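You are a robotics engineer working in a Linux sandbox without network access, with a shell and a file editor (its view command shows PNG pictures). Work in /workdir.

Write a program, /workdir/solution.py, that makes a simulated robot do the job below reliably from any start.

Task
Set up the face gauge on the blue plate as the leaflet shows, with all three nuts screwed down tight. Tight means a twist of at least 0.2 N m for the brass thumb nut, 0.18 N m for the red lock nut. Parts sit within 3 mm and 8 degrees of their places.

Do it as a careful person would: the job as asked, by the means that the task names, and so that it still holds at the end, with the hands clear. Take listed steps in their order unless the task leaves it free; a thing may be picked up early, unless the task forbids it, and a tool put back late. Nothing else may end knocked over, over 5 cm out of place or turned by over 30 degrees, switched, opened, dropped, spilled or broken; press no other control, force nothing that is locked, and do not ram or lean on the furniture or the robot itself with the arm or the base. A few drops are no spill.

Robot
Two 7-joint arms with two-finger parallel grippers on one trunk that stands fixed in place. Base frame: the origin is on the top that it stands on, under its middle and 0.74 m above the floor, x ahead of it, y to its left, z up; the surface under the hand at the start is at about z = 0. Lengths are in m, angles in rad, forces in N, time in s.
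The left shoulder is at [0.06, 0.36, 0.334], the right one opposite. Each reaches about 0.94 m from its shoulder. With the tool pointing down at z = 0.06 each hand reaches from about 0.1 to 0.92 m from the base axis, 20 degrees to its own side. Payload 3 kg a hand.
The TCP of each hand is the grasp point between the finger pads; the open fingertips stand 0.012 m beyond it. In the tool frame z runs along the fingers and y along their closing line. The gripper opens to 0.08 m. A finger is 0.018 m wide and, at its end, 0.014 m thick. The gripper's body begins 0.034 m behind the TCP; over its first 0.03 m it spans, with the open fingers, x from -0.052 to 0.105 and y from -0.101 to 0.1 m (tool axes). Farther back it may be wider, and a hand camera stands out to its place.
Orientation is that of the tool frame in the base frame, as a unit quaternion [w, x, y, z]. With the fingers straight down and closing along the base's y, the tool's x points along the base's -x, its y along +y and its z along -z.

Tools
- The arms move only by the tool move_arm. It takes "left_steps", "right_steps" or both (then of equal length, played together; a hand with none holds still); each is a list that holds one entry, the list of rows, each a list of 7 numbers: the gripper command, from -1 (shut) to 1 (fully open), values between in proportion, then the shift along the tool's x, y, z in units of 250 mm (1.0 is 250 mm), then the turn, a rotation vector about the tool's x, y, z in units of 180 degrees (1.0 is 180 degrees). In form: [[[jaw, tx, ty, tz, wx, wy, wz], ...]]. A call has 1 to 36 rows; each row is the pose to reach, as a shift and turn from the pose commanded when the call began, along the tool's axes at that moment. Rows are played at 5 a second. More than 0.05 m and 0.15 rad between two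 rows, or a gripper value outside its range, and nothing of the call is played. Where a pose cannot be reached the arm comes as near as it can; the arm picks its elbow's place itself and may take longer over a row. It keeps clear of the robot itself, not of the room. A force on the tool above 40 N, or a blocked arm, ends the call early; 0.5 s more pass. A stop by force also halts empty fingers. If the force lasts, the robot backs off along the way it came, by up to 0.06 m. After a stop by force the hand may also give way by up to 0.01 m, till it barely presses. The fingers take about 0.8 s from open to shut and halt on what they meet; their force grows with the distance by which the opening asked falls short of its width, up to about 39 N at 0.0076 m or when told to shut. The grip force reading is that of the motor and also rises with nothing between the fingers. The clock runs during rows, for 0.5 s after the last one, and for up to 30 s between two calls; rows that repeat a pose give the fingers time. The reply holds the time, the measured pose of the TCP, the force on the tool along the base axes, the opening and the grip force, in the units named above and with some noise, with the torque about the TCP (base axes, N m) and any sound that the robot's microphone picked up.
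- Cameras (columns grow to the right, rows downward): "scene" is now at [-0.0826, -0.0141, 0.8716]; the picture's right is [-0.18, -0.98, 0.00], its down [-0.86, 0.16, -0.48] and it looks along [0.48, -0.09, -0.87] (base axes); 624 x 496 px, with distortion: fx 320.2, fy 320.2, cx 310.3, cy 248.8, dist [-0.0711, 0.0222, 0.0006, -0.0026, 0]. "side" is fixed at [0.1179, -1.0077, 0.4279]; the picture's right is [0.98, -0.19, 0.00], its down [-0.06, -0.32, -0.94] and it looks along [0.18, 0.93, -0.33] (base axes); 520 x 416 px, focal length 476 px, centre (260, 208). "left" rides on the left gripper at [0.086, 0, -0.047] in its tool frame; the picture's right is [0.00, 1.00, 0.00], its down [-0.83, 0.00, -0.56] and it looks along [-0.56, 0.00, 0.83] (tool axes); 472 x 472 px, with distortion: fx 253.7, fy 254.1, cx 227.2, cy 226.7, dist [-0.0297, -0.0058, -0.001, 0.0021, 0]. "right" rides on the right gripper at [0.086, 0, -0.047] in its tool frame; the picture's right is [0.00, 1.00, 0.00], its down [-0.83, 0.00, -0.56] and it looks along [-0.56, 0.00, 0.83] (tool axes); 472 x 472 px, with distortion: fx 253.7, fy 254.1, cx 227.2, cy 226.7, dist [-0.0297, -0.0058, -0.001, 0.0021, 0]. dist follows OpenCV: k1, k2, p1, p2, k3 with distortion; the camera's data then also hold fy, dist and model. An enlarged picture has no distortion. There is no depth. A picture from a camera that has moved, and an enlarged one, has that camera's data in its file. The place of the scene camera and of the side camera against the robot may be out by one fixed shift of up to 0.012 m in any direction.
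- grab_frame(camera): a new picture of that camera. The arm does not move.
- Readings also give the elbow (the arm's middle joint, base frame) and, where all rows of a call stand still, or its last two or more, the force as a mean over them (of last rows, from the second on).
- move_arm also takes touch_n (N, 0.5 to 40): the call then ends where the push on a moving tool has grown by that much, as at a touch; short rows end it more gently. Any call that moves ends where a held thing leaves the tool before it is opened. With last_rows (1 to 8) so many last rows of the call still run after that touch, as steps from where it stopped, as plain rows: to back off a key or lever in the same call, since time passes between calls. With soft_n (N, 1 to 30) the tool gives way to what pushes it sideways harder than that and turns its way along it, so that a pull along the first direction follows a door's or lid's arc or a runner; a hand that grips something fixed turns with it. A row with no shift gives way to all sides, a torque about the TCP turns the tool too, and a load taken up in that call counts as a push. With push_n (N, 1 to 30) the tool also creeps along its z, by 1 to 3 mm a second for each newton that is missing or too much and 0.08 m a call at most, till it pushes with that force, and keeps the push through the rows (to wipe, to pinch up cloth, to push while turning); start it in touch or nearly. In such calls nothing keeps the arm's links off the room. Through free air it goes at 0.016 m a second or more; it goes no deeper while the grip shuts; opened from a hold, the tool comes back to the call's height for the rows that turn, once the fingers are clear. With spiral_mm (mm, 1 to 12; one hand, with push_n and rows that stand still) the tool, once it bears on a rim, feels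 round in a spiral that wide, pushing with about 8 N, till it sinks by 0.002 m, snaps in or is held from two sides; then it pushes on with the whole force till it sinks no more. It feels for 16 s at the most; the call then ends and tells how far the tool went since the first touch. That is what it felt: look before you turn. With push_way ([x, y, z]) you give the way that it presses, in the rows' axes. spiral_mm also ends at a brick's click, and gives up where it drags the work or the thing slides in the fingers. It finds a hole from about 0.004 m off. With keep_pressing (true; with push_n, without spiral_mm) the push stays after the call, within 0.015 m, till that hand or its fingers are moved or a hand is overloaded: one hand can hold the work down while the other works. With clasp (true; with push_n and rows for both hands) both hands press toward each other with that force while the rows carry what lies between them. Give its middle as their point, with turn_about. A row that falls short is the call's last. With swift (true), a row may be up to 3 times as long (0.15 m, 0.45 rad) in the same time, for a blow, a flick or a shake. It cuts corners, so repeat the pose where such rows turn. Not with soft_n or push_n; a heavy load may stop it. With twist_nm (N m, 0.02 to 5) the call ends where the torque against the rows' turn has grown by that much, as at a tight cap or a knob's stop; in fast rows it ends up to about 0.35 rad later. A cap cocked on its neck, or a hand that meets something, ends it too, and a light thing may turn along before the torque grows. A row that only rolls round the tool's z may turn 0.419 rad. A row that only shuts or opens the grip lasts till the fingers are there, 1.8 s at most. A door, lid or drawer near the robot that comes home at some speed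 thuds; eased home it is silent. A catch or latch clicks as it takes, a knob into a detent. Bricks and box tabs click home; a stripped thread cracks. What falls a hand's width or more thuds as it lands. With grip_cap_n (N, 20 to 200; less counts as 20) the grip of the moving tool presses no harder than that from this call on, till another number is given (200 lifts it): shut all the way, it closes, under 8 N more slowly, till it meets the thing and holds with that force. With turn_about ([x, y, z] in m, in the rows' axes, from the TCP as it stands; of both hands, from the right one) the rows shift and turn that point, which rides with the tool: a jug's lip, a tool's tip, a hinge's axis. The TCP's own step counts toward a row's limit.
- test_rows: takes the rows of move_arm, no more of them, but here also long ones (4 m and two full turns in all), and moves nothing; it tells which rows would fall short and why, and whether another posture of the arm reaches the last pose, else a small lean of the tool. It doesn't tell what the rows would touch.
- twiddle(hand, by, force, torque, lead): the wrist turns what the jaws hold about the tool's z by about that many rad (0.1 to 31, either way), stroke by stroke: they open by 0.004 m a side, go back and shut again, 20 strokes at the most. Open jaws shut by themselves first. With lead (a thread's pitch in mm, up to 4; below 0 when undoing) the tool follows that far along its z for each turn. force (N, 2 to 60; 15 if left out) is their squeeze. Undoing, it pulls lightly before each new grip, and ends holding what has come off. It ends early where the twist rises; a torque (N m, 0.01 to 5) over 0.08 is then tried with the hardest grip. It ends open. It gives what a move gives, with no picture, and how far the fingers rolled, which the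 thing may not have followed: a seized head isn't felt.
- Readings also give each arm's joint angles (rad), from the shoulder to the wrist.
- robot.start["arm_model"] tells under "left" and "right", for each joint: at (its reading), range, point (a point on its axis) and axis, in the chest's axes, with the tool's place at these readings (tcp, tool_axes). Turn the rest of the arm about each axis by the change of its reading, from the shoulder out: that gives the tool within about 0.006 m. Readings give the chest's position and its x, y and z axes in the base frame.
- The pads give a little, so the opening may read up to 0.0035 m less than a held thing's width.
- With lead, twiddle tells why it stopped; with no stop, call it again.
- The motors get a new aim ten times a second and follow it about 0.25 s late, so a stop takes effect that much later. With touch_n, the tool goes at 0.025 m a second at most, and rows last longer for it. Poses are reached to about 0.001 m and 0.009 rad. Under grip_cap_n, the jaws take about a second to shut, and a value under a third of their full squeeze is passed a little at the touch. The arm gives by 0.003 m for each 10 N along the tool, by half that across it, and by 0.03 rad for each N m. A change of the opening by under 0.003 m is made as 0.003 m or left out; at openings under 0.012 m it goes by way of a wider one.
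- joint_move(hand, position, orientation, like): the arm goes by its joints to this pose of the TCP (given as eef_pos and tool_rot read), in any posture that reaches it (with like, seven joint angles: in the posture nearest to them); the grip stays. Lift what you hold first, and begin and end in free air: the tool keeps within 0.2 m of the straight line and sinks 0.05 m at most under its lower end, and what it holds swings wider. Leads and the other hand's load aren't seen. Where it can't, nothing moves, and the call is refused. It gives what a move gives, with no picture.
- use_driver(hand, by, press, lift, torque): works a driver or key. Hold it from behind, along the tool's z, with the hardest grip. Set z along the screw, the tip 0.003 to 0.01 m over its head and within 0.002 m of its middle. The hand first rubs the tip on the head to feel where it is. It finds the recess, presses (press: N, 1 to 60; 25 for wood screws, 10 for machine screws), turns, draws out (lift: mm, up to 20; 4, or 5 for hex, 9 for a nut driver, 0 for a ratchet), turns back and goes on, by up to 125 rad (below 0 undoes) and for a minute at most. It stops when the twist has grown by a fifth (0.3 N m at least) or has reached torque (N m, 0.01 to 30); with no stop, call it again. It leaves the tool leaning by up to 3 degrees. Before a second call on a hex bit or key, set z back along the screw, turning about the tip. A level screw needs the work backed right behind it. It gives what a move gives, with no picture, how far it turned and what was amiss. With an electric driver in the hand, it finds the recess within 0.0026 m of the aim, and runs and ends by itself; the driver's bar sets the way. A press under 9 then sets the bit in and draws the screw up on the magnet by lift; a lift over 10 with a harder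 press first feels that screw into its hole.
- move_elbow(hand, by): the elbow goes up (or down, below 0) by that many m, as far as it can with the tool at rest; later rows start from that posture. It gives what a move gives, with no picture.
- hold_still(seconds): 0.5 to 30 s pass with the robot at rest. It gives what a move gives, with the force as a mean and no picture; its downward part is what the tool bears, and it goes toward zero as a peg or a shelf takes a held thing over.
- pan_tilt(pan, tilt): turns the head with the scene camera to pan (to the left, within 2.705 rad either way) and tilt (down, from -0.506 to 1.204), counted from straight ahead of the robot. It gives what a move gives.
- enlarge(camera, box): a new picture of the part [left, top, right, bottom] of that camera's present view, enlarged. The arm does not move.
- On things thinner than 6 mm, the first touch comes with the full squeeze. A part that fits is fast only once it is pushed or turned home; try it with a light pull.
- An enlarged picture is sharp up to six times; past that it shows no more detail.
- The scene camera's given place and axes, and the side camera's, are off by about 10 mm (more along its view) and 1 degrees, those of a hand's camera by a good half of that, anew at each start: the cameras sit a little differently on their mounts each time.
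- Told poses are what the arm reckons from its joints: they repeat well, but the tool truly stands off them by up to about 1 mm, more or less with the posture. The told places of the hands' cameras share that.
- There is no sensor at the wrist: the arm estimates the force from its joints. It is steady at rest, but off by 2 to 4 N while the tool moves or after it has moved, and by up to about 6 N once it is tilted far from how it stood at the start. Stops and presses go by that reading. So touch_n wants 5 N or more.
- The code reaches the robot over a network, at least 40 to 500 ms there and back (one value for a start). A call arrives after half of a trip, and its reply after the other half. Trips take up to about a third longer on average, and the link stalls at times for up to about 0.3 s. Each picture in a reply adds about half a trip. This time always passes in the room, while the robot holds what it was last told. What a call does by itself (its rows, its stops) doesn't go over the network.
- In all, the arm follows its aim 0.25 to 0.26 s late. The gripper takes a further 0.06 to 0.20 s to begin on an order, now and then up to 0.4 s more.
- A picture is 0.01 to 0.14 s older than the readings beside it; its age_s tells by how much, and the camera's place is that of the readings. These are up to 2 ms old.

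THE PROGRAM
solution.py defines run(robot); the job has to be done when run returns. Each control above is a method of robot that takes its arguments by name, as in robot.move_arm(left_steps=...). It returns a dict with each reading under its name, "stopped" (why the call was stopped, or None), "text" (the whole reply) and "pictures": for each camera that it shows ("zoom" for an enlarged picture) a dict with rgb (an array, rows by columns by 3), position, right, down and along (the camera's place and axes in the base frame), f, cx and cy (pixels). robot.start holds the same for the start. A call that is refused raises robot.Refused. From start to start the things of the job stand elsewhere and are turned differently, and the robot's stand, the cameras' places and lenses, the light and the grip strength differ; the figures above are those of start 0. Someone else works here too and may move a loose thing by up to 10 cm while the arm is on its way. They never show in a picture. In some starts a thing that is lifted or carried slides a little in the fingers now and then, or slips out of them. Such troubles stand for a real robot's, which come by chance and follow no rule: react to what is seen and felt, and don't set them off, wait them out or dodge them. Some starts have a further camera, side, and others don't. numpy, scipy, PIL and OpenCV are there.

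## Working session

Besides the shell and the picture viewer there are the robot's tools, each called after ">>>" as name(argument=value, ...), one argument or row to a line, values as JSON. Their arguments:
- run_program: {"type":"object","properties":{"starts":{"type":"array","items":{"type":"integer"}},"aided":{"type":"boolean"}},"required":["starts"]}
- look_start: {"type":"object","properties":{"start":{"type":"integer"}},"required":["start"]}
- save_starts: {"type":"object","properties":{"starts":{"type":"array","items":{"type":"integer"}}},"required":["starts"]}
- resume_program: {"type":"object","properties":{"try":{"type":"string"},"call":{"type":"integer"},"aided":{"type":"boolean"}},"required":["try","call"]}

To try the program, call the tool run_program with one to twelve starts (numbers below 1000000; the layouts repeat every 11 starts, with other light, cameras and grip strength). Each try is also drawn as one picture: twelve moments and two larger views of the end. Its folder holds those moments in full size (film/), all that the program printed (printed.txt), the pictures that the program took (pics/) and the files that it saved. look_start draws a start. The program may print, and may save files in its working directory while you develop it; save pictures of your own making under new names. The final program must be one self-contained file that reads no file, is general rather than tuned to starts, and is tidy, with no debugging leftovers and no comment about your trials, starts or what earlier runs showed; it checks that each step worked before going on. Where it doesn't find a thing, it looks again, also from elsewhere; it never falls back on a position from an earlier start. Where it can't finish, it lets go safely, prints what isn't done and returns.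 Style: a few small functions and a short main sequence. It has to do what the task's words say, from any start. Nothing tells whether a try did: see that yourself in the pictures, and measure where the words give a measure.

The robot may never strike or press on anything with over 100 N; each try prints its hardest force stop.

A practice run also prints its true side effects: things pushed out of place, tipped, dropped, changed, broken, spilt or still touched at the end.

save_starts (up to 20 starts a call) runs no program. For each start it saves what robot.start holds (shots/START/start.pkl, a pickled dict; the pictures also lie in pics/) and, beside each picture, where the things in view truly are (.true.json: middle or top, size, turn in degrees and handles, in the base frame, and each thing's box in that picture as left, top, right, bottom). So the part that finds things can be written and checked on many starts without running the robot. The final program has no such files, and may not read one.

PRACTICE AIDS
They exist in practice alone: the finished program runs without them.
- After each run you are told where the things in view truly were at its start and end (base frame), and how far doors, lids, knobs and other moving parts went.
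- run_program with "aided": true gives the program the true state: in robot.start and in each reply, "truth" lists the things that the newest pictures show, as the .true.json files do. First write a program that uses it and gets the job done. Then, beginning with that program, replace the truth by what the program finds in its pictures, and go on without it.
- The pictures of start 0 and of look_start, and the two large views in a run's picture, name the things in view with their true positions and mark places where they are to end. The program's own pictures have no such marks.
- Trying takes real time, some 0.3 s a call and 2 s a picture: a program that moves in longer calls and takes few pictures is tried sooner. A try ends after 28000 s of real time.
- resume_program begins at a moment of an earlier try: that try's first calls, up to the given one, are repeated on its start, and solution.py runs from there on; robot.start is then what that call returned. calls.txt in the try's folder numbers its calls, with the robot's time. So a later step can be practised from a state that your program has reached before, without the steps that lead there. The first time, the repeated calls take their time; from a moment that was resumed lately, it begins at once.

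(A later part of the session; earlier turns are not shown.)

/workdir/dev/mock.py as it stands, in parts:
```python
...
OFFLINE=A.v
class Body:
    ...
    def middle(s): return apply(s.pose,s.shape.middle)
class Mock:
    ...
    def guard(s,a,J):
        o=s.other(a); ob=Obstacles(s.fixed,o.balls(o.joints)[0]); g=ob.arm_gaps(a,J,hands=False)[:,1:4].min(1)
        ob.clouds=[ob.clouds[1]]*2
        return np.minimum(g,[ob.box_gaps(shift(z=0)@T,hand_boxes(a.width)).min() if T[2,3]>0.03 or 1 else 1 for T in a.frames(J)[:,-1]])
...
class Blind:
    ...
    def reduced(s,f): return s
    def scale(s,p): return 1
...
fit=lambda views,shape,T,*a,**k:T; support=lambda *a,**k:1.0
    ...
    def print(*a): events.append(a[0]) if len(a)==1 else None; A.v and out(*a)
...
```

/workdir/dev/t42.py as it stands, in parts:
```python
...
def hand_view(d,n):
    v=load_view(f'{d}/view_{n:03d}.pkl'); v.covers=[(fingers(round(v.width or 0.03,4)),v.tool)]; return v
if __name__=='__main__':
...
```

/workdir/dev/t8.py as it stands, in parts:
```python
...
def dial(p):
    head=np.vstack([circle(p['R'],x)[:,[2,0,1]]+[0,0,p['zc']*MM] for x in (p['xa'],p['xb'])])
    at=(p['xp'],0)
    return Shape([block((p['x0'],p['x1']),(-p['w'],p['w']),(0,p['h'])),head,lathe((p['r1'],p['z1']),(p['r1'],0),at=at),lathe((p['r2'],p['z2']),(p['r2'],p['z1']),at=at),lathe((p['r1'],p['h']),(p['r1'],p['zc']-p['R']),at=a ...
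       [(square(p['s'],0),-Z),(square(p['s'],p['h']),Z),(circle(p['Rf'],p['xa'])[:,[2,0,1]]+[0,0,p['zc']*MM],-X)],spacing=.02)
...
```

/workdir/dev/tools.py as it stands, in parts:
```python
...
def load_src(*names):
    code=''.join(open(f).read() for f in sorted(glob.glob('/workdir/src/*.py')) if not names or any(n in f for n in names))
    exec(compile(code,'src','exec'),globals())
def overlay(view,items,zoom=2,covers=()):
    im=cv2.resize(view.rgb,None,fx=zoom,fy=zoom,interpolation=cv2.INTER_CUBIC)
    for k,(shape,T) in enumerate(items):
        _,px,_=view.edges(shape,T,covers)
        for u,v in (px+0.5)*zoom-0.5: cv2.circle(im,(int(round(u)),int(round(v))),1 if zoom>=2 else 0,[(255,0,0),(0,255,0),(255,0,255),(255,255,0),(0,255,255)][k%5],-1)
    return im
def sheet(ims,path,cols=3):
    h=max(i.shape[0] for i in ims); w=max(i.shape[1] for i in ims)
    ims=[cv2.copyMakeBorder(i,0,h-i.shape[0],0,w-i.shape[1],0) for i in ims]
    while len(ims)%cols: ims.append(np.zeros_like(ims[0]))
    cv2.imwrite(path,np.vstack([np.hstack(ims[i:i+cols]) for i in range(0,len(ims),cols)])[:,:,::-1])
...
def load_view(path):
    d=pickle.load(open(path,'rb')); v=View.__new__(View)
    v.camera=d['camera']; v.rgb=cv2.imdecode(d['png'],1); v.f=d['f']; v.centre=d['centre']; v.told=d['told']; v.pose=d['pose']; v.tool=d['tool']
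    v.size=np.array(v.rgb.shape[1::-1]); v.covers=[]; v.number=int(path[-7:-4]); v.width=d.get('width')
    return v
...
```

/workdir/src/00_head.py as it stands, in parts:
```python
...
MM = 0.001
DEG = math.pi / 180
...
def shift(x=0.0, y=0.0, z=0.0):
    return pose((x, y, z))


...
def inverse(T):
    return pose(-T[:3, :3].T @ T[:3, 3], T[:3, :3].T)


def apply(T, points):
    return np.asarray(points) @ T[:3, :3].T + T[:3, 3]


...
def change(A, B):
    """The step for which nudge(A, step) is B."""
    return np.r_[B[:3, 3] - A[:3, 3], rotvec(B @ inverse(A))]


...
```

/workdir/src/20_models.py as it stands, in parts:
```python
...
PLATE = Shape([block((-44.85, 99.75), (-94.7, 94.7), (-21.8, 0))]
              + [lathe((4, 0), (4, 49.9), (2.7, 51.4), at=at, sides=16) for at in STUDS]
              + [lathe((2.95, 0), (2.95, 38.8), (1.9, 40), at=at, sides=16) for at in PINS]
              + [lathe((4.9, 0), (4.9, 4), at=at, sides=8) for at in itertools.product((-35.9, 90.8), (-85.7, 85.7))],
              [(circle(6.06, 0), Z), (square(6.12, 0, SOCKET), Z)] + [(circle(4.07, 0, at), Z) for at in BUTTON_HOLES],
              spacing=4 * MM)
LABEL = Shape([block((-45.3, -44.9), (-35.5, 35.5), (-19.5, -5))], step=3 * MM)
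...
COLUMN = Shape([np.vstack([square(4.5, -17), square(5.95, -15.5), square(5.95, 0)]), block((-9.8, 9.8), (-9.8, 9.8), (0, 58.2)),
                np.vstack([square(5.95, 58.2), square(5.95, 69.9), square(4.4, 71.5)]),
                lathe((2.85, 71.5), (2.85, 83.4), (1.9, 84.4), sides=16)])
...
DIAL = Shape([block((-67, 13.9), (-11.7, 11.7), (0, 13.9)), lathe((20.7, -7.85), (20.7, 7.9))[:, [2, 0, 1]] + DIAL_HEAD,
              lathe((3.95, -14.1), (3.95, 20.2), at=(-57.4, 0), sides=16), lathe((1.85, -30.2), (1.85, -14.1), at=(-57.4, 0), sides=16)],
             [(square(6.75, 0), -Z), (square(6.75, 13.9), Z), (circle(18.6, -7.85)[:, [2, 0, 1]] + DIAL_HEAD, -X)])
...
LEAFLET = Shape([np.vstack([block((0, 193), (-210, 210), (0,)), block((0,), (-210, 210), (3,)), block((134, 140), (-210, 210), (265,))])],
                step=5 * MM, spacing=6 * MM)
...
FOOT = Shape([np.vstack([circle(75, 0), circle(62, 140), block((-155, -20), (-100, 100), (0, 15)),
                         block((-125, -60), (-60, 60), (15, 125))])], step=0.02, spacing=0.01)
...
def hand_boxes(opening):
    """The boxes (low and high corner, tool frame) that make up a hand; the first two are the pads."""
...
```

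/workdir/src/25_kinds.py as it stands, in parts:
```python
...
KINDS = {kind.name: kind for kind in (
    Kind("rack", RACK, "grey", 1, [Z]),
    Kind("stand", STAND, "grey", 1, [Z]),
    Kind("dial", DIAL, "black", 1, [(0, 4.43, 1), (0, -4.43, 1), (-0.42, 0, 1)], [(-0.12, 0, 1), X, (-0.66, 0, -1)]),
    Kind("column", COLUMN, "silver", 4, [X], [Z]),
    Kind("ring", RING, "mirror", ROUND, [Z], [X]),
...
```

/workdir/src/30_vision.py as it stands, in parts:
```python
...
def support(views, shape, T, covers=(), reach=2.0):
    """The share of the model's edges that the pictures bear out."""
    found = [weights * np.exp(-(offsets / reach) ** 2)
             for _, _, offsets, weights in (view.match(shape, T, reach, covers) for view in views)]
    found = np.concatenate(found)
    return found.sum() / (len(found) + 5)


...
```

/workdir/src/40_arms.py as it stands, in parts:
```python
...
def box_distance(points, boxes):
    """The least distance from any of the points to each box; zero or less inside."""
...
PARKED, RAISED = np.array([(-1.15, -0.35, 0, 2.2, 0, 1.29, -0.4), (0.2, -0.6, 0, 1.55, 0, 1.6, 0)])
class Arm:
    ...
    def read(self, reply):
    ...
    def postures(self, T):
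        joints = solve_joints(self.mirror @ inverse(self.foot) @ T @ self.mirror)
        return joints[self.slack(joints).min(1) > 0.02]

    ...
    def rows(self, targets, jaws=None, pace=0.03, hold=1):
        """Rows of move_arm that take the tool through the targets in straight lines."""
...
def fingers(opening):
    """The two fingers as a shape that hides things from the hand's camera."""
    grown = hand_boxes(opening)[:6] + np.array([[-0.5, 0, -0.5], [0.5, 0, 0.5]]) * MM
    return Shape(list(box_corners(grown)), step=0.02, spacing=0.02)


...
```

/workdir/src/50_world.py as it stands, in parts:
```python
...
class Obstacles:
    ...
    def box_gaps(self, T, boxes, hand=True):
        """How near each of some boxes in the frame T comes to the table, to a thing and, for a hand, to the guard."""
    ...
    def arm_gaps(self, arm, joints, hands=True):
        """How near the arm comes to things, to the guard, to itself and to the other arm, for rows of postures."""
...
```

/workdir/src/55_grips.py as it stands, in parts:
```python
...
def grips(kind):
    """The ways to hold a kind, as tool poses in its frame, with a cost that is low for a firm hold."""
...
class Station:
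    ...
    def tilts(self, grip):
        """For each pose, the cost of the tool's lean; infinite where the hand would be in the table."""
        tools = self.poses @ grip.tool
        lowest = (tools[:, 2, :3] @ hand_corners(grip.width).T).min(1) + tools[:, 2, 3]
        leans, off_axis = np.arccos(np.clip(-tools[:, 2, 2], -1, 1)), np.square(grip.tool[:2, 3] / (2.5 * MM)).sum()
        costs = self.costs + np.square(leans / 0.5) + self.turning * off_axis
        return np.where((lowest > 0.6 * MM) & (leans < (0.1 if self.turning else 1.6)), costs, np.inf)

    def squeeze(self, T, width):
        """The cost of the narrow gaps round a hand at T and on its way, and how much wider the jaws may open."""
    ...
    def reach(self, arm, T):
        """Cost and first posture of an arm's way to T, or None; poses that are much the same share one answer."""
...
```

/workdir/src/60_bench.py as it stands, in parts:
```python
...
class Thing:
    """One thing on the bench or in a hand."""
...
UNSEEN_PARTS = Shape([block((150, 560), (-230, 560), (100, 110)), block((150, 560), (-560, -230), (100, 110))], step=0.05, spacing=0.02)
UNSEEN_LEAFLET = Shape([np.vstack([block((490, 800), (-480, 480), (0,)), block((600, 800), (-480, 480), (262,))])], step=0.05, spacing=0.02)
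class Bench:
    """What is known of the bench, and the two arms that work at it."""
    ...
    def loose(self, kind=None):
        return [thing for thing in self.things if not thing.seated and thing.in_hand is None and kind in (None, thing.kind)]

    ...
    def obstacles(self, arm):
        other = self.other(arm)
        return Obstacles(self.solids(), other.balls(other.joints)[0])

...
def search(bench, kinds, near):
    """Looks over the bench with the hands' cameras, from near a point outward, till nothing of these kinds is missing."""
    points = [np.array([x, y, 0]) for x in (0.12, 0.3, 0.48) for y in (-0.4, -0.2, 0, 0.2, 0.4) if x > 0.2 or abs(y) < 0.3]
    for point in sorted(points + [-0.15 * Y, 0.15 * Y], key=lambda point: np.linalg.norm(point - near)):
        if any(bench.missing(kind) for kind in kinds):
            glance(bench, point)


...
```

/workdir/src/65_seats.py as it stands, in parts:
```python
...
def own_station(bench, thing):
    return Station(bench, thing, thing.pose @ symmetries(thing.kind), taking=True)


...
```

View /tmp/s.png

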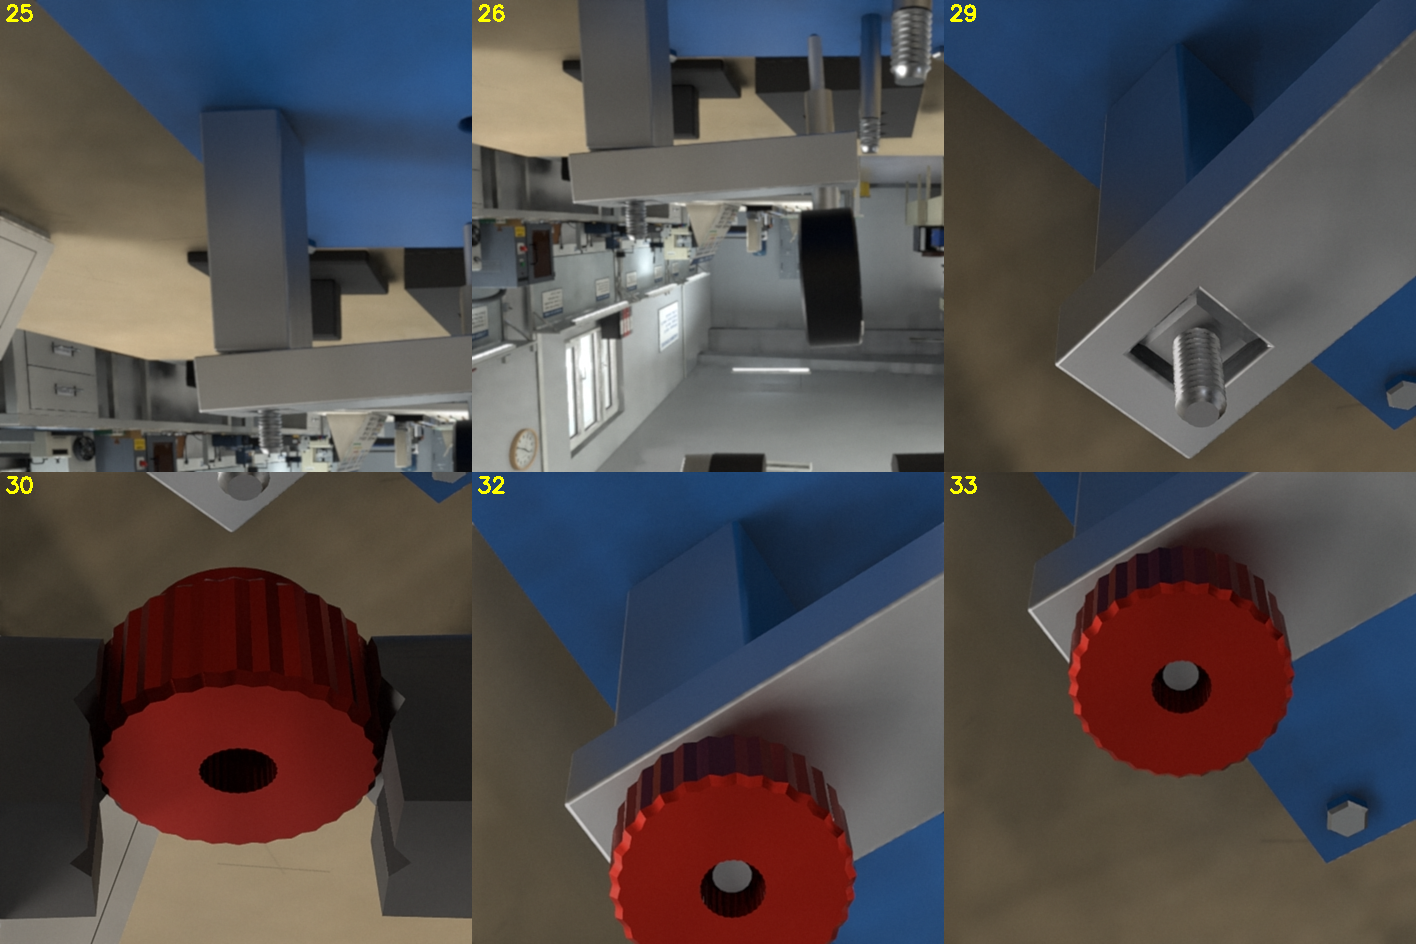

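```bash
cd /workdir && cat /tmp/mock0.txt | tail -n +30 | cut -c1-700; pgrep -f mock.py; grep -n "twiddle" runs/019_start228/calls.txt; cat > dev/t50.py <<'E'
# python dev/t50.py LAYOUT KIND [index]: best margins for taking a thing
exec(open('/workdir/dev/tools.py').read()); load_src(); OFFLINE=False
class R: pass
def make(n):
    r=R(); r.start=pickle.load(open(f'shots/{n}/start.pkl','rb')); L=pickle.load(open(f'dev/lay_{n}.pkl','rb')); b=Bench(r)
    for a in b.arms: a.joints=PARKED
    del b.fixtures[UNSEEN_PARTS],b.fixtures[UNSEEN_LEAFLET]; b.plate=L['plate']; b.fixtures[PLATE]=b.fixtures[LABEL]=[b.plate]; b.fixtures[LEAFLET]=[L['leaflet']]
    b.things=[Thing(KINDS[k],T) for k,T,*_ in L['things']]; return b
if __name__=='__main__':
    b=make(int(sys.argv[1])); kind=KINDS[sys.argv[2]]; th=b.loose(kind)[int(sys.argv[3]) if len(sys.argv)>3 else 0]; print(th.middle())
    st=own_station(b,th); rows=[]
    for g in grips(kind):
        for i,t in enumerate(st.tilts(g)):
            if not np.isfinite(t): continue
            T=st.poses[i]@g.tool
            for a in b.arms:
                ob=st.obstacles[a]; hg=ob.box_gaps(T,hand_boxes(g.width+0.008))[2:].min(); J=a.postures(T)
                if len(J) and hg>-0.02:
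                    ag=ob.arm_gaps(a,J); k=ag.min(1).argmax(); rows.append((min(hg,ag[k].min()),a.name,round(math.acos(-T[2,2])/DEG),T[:3,2].round(1),T[:3,0].round(1),round(hg*1000),(ag[k]*1000).round(),J[k].round(2),st.squeeze(T,g.width)[0],st.reach(a,T) is not None))
    for name in ('left','right'):
        for lo,hi in ((0,5),(5,20),(20,35),(35,90)):
            for r in sorted((r for r in rows if r[1]==name and lo<=r[2]<hi),key=lambda r:-r[0])[:1]: print(round(r[0]*1000),*r[1:])
E
export OMP_NUM_THREADS=1; time python dev/t50.py 5 "red nut"; python dev/t50.py 3 "red nut"; python dev/t50.py 3 ring
```

```text
    ['short right [ 0.295 -0.01   0.165] *18', 'laid sleeve [0.46  0.3   0.014] 0.2 *1', 'short left [ 0.295 -0.01   0.137] *1', 'short right [ 0.292 -0.113  0.091] *1']
5099
188:188 529.9 s twiddle
189:189 590.8 s twiddle
190:190 639.3 s twiddle
228:228 719.2 s twiddle
[ 0.08506991 -0.22773429  0.00749975]
-5 left 15 [-0.1 -0.2 -1. ] [ 0.5  0.8 -0.3] -5 [ 44.  36. 317. 493.  16.] [-2.44 -0.86 -2.46  2.09 -1.1   0.33  0.11] inf True
-14 left 30 [-0.4 -0.3 -0.9] [-0.7 -0.4  0.5] -14 [ 69.  50. 308. 494.   6.] [-2.57 -0.95 -2.37  2.14 -0.41  0.21  2.01] inf True
2 left 45 [-0.6 -0.4 -0.7] [-0.6 -0.4  0.7] 2 [ 41.  66. 323. 460.  15.] [1.12 0.71 0.3  2.04 1.31 0.58 0.66] inf True
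-5 right 15 [-0.1 -0.2 -1. ] [ 0.5  0.8 -0.3] -5 [ 50.  36.  16. 693. 255.] [-2.24 -0.47 -2.57  2.81  2.44 -0.23  1.11] inf True
-14 right 30 [-0.4 -0.3 -0.9] [-0.7 -0.4  0.5] -14 [ 16.  54.   6. 725. 327.] [ 0.46  0.69  0.54  2.62  2.84 -0.41 -2.39] inf False
2 right 45 [-0.6 -0.4 -0.7] [-0.6 -0.4  0.7] 2 [ 41.  66.  15. 706. 265.] [-1.32 -0.36  2.53  2.93  0.9   0.87 -0.29] inf True
[ 0.06843874 -0.18679731  0.00749973]
12 left 0 [ 0. -0. -1.] [ 0.2  1.  -0. ] 12 [ 47.  19. 311. 483.  37.] [-2.64 -1.03 -2.13  2.1  -1.28  0.86  0.51] 0.0 True
23 left 15 [-0.1 -0.3 -1. ] [ 0.2  0.9 -0.3] 23 [ 35.  27. 286. 538.  47.] [-2.79 -1.14 -2.09  2.18 -1.68  0.7   0.71] 0.0 True
14 left 30 [-0.3 -0.4 -0.9] [-0.6 -0.6  0.5] 14 [ 71.  77. 273. 461.  38.] [-2.4  -0.98 -2.29  1.84  2.45 -0.33 -0.49] 0.0 True
12 left 45 [-0.6 -0.4 -0.7] [-0.6 -0.4  0.7] 12 [ 64.  69. 279. 494.  54.] [-2.65 -1.34 -2.1   1.67  2.67 -0.5  -1.24] 0.0 True
12 right 0 [ 0. -0. -1.] [ 0.2  1.  -0. ] 12 [ 67.  39.  37. 733. 290.] [ 1.1   0.29  0.1   2.89 -2.49  0.05 -0.79] 0.0 False
23 right 15 [-0.1 -0.3 -1. ] [ 0.2  0.9 -0.3] 23 [ 83.  57.  47. 673. 221.] [ 1.75  0.49 -0.45  2.7  -2.46 -0.33 -0.69] 0.0 True
14 right 30 [-0.3 -0.4 -0.9] [-0.6 -0.6  0.5] 14 [ 49.  87.  38. 651. 239.] [ 1.29  0.65 -0.16  2.52 -2.62 -0.55 -3.34] 0.0 True
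12 right 45 [-0.6 -0.4 -0.7] [-0.6 -0.4  0.7] 12 [ 64.  57.  54. 721. 293.] [0.71 0.3  0.42 2.92 0.49 0.68 0.11] 0.0 True
[ 0.18129056 -0.34792921  0.00762397]
-10 left 15 [-0.3 -0.  -1. ] [ 1.   0.  -0.3] -10 [ 54.  26. 389. 415.   5.] [-2.38 -1.25 -2.31  1.31 -0.67  0.98 -1.54] inf False
-10 left 45 [-0.5 -0.5 -0.7] [-0.5 -0.5  0.7] -10 [ 66.  66. 360. 446.  -1.] [-2.6  -1.27 -2.26  1.69 -0.18  0.26  1.81] inf False
-10 right 15 [-0.3 -0.  -1. ] [ 1.   0.  -0.3] -10 [ 54.  26.   5. 882. 476.] [ 0.27  0.44 -0.49  2.88 -2.27 -0.19 -1.09] inf False
-18 right 30 [-0.4  0.4 -0.9] [-0.6  0.6  0.5] -18 [ 66.  38.  -5. 943. 514.] [-1.09  0.8   0.86  2.74  2.33 -0.45 -1.79] inf False
-10 right 45 [-0.5 -0.5 -0.7] [-0.5 -0.5  0.7] -10 [ 66.  66.  -1. 878. 474.] [ 1.81 -1.2  -2.03  2.88 -1.41  1.71  0.66] inf False
real	0m12.539s
user	0m12.211s
sys	0m0.257s
```

```bash
cd /workdir && cat dev/exp5.py | head -60; for r in 016 017; do echo == $r; grep -v "] check \|] found " runs/${r}_start10/log.txt | cut -c1-220 | head -45; done
```

```text
def run(robot):
    import re
    bench, steps = resumed(robot)
    for arm in bench.arms:
        arm.move(shift(z=max(0, 0.42 - arm.tool[2, 3])) @ arm.tool, pace=0.04)
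    for arm in bench.arms: bench.park(arm)
    arm = bench.arms[0]; out = []
    for yaw in range(-180, 180, 45):
        R0 = turn(yaw * DEG * Z) @ DOWN
        found = bench.obstacles(arm).posture(arm, shift(0.3, 0.1, 0.25) @ R0)
        if not found or not travel(arm, bench.obstacles(arm), found[1]): log("skip", yaw); continue
        for (centre, direction), z, tilt in itertools.product((((0, 0), 0), ((0, 0), 70), ((0.06, -0.36), 45), ((0.06, -0.36), 85), ((0.06, 0.36), -30), ((0.06, 0.36), -90)), (0.015, 0.1), (0, 35)):
            d = np.array([math.cos(direction * DEG), math.sin(direction * DEG), 0])
            R = turn(tilt * DEG * np.cross(Z, d)) @ R0
            ds = np.linspace(0.26, 0.056, 35)
            poses = [pose(np.r_[centre, z] + r * d) @ R for r in ds]
            rows = [[0.0, *(s[:3] / 0.25).tolist(), *(s[3:] / math.pi).tolist()] for s in (change(np.eye(4), inverse(arm.tool) @ T) for T in poses)]
            try: text = robot.test_rows(left_steps=[rows])["text"]
            except robot.Refused as e: text = "refused " + str(e)
            out.append(dict(yaw=yaw, centre=centre, direction=direction, z=z, tilt=tilt, poses=poses, ds=ds, text=text, joints=arm.joints))
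    pickle.dump(out, open("guard.pkl", "wb"))
== 016
[  12|  2] hold 0.6471 [1.3207, 0.4668, 0.2116, 2.1209, -0.1761, 0.5699, -0.4354] [0.5, 0.866, -0.0]
[  17|  2] left refused it found no way there; nothing moved
[  20|  3] left refused it found no way there; nothing moved
[  21|  3] left refused it found no way there; nothing moved
[  23|  3] left refused it found no way there; nothing moved
[  23|  3] ok False
[  23|  3] t: 17.5
left_eef_pos: [0.4198, 0.0998, 0.36]
left_tool_rot: [0.001, 0.764, 0.645, 0.0]
left_contact_force: [0.3, 0.4, 1.7]
left_wrist_torque: [0.04, 0.01, 0.01]
left_width: 0.0799
left_grasp_force: 0.0
left_joint angles: [0.567, -0.337, 0.054, 2.356, 0.021, 1.119, -1.131]
left_elbow: [0.0349, 0.3702, 0.6601]
right_eef_pos: [0.2432, -0.7699, 0.4258]
right_tool_rot: [0.0, 0.367, 0.93, -0.001]
right_contact_force: [-1.6, 0.3, 0.3]
right_wrist_torque: [0.09, -0.04, 0.02]
right_width: 0.0799
right_grasp_force: 0.0
right_joint angles: [-1.143, -0.351, -0.005, 2.201, -0.003, 1.29, -0.398]
right_elbow: [0.047, -0.3319, 0.6589]
chest position: [-0.0001, -0.0001, 0.3341]
chest axes: [[1.0, 0.0, 0.0], [0.0, 1.0, 0.0], [0.0, 0.0, 1.0]]
head pan, tilt: [-0.101, 1.168]
[  24|  3] left hand would fall short: row 18, 19, 20 (row 18: the arm would meet the robot's body; short by 0.015 m and 0.017 rad; no clear posture reaches the last pose from here; it does with the tool turned by [-0.26
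[  29|  4] hold 0.6927 [1.024, 0.7348, 0.3461, 1.6782, -0.3272, 0.7862, -0.8354] [0.7071, 0.7071, -0.0]
[  34|  4] left refused it found no way there; nothing moved
[  35|  5] left refused it found no way there; nothing moved
[  37|  5] left refused it found no way there; nothing moved
[  37|  5] left refused it found no way there; nothing moved
[  37|  5] ok False
[  37|  5] t: 28.1
left_eef_pos: [0.413, -0.2078, 0.249]
left_tool_rot: [-0.005, 0.838, 0.545, 0.029]
left_contact_force: [0.5, 1.0, -0.1]
left_wrist_torque: [-0.1, 0.13, -0.06]
left_width: 0.0799
left_grasp_force: 0.0
left_joint angles: [0.887, 0.454, 0.166, 1.658, -0.15, 1.052, -0.876]
left_elbow: [0.183, 0.187, 0.5819]
right_eef_pos: [0.2429, -0.7701, 0.4258]
right_tool_rot: [0.0, 0.367, 0.93, -0.001]
right_contact_force: [-2.4, -0.7, 0.8]
== 017grep: runs/017_start10/log.txt: No such file or directory
```

```bash
cd /workdir && ls runs/017_start10 | head; grep -l guard.pkl dev/*.py; cat > dev/t51.py <<'E'
exec(open('/workdir/dev/tools.py').read()); load_src(); import re
D=pickle.load(open('runs/017_start10/guard.pkl','rb'))
feet=[shift(0.06,y,0.001) for y in(-0.36,0.36)]
names='pad pad f2 f2 f3 f3 bar1 bar2 flange bar3 -x cam arm'.split()
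for d in D:
    if d['centre']==(0,0) or d['centre'][1]>0: continue
    m=re.search(r'short: row (\d+).*?\(row \d+: (.*?); short by ([\d.]+)',d['text'])
    if not m: print(d['yaw'],d['text'][:80]); continue
    i=int(m[1])-1; T=d['poses'][i]; g=box_distance(apply(inverse(T)@feet[0],FOOT.cloud),hand_boxes(0.04)); k=np.argsort(g)[:2]
    print(d['yaw'],d['direction'],d['z'],d['tilt'],'r',round(d['ds'][i]*1000),m[2][-14:],m[3],[(names[j],round(g[j]*1000)) for j in k])
E
python dev/t51.py; python - <<'E'
import pickle
D=pickle.load(open('/workdir/runs/017_start10/guard.pkl','rb')); print(D[9]['text'][:1500])
E
```

```text
calls.txt
film
film.png
guard.pkl
pics
printed.txt
solution.py
dev/exp5.py
dev/t23.py
-180 45 0.015 0 r 170 e robot's body 0.008 [('bar2', 25), ('bar3', 28)]
-180 45 0.015 35 r 134 e robot's body 0.007 [('pad', 31), ('bar1', 34)]
-180 45 0.1 0 r 182  the other arm 0.007 [('bar2', 43), ('bar1', 49)]
-180 45 0.1 35 r 140  the other arm 0.004 [('pad', 45), ('f2', 52)]
-180 85 0.015 0 r 200 e robot's body 0.003 [('bar1', 12), ('bar2', 12)]
-180 85 0.015 35 r 254  the shoulder) 0.006 [('bar1', 112), ('pad', 123)]
-180 85 0.1 0 r 200 e robot's body 0.004 [('bar1', 33), ('bar2', 37)]
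-180 85 0.1 35 r 236  the shoulder) 0.008 [('bar1', 119), ('pad', 125)]
-135 45 0.015 0 r 152 e robot's body 0.005 [('-x', 30), ('flange', 39)]
-135 45 0.015 35 r 116 e robot's body 0.006 [('-x', 28), ('pad', 29)]
-135 45 0.1 0 r 182  the other arm 0.008 [('-x', 68), ('bar2', 91)]
-135 45 0.1 35 r 110 e robot's body 0.004 [('pad', 31), ('pad', 31)]
-135 85 0.015 0 r 260 e robot's body 0.05 [('bar2', 110), ('-x', 111)]
-135 85 0.015 35 r 260 e robot's body 0.056 [('pad', 140), ('f2', 150)]
-135 85 0.1 0 r 158 e robot's body 0.004 [('bar2', 32), ('-x', 36)]
-135 85 0.1 35 r 260 e robot's body 0.012 [('pad', 155), ('bar1', 164)]
-90 45 0.015 0 r 164 e robot's body 0.005 [('bar2', 12), ('bar3', 18)]
-90 45 0.015 35 r 140 e robot's body 0.004 [('bar1', 33), ('pad', 37)]
-90 45 0.1 0 r 182  the other arm 0.007 [('bar2', 43), ('bar1', 47)]
-90 45 0.1 35 r 140  the other arm 0.006 [('pad', 44), ('f2', 52)]
-90 85 0.015 0 r 152 e robot's body 0.004 [('-x', 11), ('flange', 32)]
-90 85 0.015 35 r 260 e robot's body 0.038 [('pad', 146), ('-x', 152)]
-90 85 0.1 0 r 152 e robot's body 0.004 [('-x', 36), ('bar2', 61)]
-90 85 0.1 35 r 104  the other arm 0.006 [('pad', 14), ('pad', 24)]
-45 45 0.015 0 r 206 e robot's body 0.004 [('bar2', 34), ('bar1', 35)]
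-45 45 0.015 35 r 158 e robot's body 0.005 [('bar1', 29), ('bar2', 41)]
-45 45 0.1 0 r 200 e robot's body 0.006 [('bar1', 36), ('bar2', 38)]
-45 45 0.1 35 r 152 e robot's body 0.005 [('pad', 52), ('bar1', 52)]
-45 85 0.015 0 r 260 e robot's body 0.04 [('bar2', 78), ('bar1', 79)]
-45 85 0.015 35 r 260 e robot's body 0.05 [('bar1', 127), ('pad', 130)]
-45 85 0.1 0 r 164 e robot's body 0.008 [('bar1', 15), ('bar2', 20)]
-45 85 0.1 35 r 260 e robot's body 0.019 [('pad', 150), ('bar1', 152)]
0 45 0.015 0 r 164 e robot's body 0.004 [('bar2', 20), ('cam', 22)]
0 45 0.015 35 r 134 e robot's body 0.009 [('pad', 31), ('bar1', 34)]
0 45 0.1 0 r 182  the other arm 0.007 [('bar2', 43), ('bar1', 49)]
0 45 0.1 35 r 140 e robot's body 0.004 [('pad', 45), ('f2', 52)]
0 85 0.015 0 r 200 e robot's body 0.008 [('bar1', 12), ('bar2', 12)]
0 85 0.015 35 r 158 e robot's body 0.005 [('bar1', 20), ('pad', 33)]
0 85 0.1 0 r 200 e robot's body 0.005 [('bar1', 33), ('bar2', 37)]
0 85 0.1 35 r 152 e robot's body 0.004 [('pad', 44), ('bar1', 52)]
45 45 0.015 0 r 206 e robot's body 0.008 [('cam', 30), ('arm', 58)]
45 45 0.015 35 r 152 e robot's body 0.004 [('cam', 22), ('arm', 54)]
45 45 0.1 0 r 194 e robot's body 0.007 [('cam', 26), ('arm', 55)]
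45 45 0.1 35 r 116  the other arm 0.005 [('cam', 36), ('pad', 37)]
45 85 0.015 0 r 260 e robot's body 0.089 [('cam', 83), ('bar2', 110)]
45 85 0.015 35 r 260 e robot's body 0.058 [('cam', 132), ('pad', 140)]
45 85 0.1 0 r 260 e robot's body 0.067 [('cam', 107), ('bar2', 120)]
45 85 0.1 35 r 260 e robot's body 0.013 [('pad', 155), ('cam', 158)]
90 45 0.015 0 r 260 e robot's body 0.057 [('bar2', 104), ('bar3', 108)]
90 45 0.015 35 r 134 e robot's body 0.006 [('bar1', 27), ('pad', 31)]
90 45 0.1 0 r 260 e robot's body 0.077 [('bar2', 113), ('bar1', 119)]
90 45 0.1 35 r 158  the other arm 0.005 [('pad', 62), ('bar1', 69)]
90 85 0.015 0 r 260 e robot's body 0.175 [('cam', 66), ('arm', 97)]
90 85 0.015 35 r 260 e robot's body 0.071 [('cam', 118), ('pad', 146)]
90 85 0.1 0 r 260 e robot's body 0.154 [('cam', 87), ('arm', 118)]
90 85 0.1 35 r 128  the other arm 0.005 [('pad', 36), ('cam', 42)]
135 45 0.015 0 r 200 e robot's body 0.006 [('bar2', 29), ('bar1', 29)]
135 45 0.015 35 r 158 e robot's body 0.005 [('bar1', 29), ('bar2', 41)]
135 45 0.1 0 r 200 e robot's body 0.006 [('bar1', 36), ('bar2', 38)]
135 45 0.1 35 r 152 e robot's body 0.005 [('pad', 52), ('bar1', 52)]
135 85 0.015 0 r 170 e robot's body 0.008 [('bar2', -4), ('bar1', 0)]
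135 85 0.015 35 r 254  the shoulder) 0.005 [('bar1', 121), ('pad', 124)]
135 85 0.1 0 r 164 e robot's body 0.006 [('bar1', 15), ('bar2', 20)]
135 85 0.1 35 r 236  the shoulder) 0.007 [('pad', 127), ('bar1', 130)]
left hand would fall short: row 22, 23, 24, 25, 26, 27, 28, 29, 30, 31, 32, 33, 34, 35 (row 22: the arm would meet the robot's body; short by 0.007 m and 0.0 rad; no clear posture reaches the last pose from here)
```

```bash
cd /workdir && pkill -f mock.py; tail -n +32 /tmp/mock0.txt | cut -c1-500; for s in 230 228 223; do grep "] found " runs/019_start$s/log.txt | head -19 | awk '{printf "%s ", $0}' | sed -E 's/\[ *([0-9]+)\| *[0-9]+\] found ([a-z ]+) 0\.([0-9]{2})[0-9]* \[[^]]*\] up \[[^]]*\]/\1:\2 \3/g'; echo; done; cat > dev/t52.py <<'E'
exec(open('/workdir/dev/tools.py').read()); load_src(); OFFLINE=False
def hv(d,n):
    v=load_view(f'{d}/view_{n:03d}.pkl'); v.covers=[(fingers(round(v.width or 0.03,4)),v.tool)]; v.extra=pickle.load(open(f'{d}/view_{n:03d}.pkl','rb')); return v
if __name__=='__main__':
  ims=[]
  for s,n in ((230,29),(228,32),(230,32),(225,29),(223,21),(228,29)):
    d=f'runs/019_start{s}'; v=hv(d,n); B={k:T for k,T,*_ in v.extra['belief']}; dial=B['dial']
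    if len(ims)<3:
        T=fit([v],COLUMN,B['column'],np.array([.3*MM,.3*MM,.1*MM,.01,.01,.02]),(10,7,5,4,3,2,2),[(DIAL,dial)]); ims.append(overlay(v,[(COLUMN,T)],1,[(DIAL,dial)])); print(s,n,(apply(T,[0,0,.084])-apply(B['column'],[0,0,.084]))*1000,[(t['name'],t['centre'],t['tilt'],t['yaw']) for t in v.extra['truth'] if t['name'][:4] in('dial','squa')])
    else:
        v=v.reduced(4500/v.scale(dial[:3,3])); cov=[(COLUMN,B['column'])]
        T=fit([v],DIAL,dial,np.array([.2*MM,.2*MM,2*MM,.02,.02,.02]),(8,6,5,4,3,2,2),cov); print(s,n,support([v],DIAL,T,cov),change(dial,T)/[MM,MM,MM,DEG,DEG,DEG]); ims.append(overlay(v,[(DIAL,T)],1,cov))
  sheet(ims,'/tmp/s.png')
E
python dev/t52.py
```

```text
101:rack 86 102:stand 74 161:ring 69 177:clamp 87 177:pilot 71 177:brass nut 81 177:brass nut 76 183:sleeve 79 183:sleeve 71 183:button 70 183:button 60 223:dial 53 346:red nut 83 369:clamp 74 369:button 73 
97:rack 88 98:stand 75 101:dial 65 106:clamp 89 106:clamp 88 106:pilot 83 110:button 71 110:button 69 110:button 65 110:sleeve 64 262:red nut 82 264:brass nut 78 264:brass nut 64 265:sleeve 71 295:ring 57 
111:rack 87 112:stand 72 163:ring 74 165:clamp 76 165:clamp 76 165:pilot 71 165:red nut 81 166:brass nut 81 171:sleeve 74 171:sleeve 73 206:button 58 206:button 48 206:button 41 303:dial 72 303:brass nut 77 307:button 62 765:dial 55 963:dial 45 
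230 29 [-0.82062724  1.01406046 -0.00978895] [('square column', [0.371, -0.01, 0.056], 1, -90.0), ('dial gauge', [0.343, -0.01, 0.095], 4, -90.0), ('dial stand', [0.425, 0.19, 0.025], 0, -90.0)]
228 32 [-0.70018486  0.06860828 -0.0188045 ] [('square column', [0.372, -0.06, 0.056], 1, -179.0), ('dial gauge', [0.344, -0.06, 0.095], 3, -89.0), ('dial stand', [0.425, 0.14, 0.025], 0, -90.0)]
230 32 [-1.10800731  1.12743222 -0.00441004] [('square column', [0.371, -0.01, 0.056], 2, -90.0), ('dial gauge', [0.343, -0.009, 0.095], 2, -91.0), ('dial stand', [0.425, 0.19, 0.025], 0, -90.0)]
225 29 0.44851409935009784 [-0.05740006  0.05227111  0.63775769 -1.43528322 -1.36946249  2.04394985]
223 21 0.431764363614093 [-0.01215722 -0.05827643  0.57739355  0.12419118 -0.41860508  1.92074754]
228 29 0.56480510835541 [-0.47520376  0.20756525  0.6370829   0.26568415 -2.10723194  2.30149155]
```

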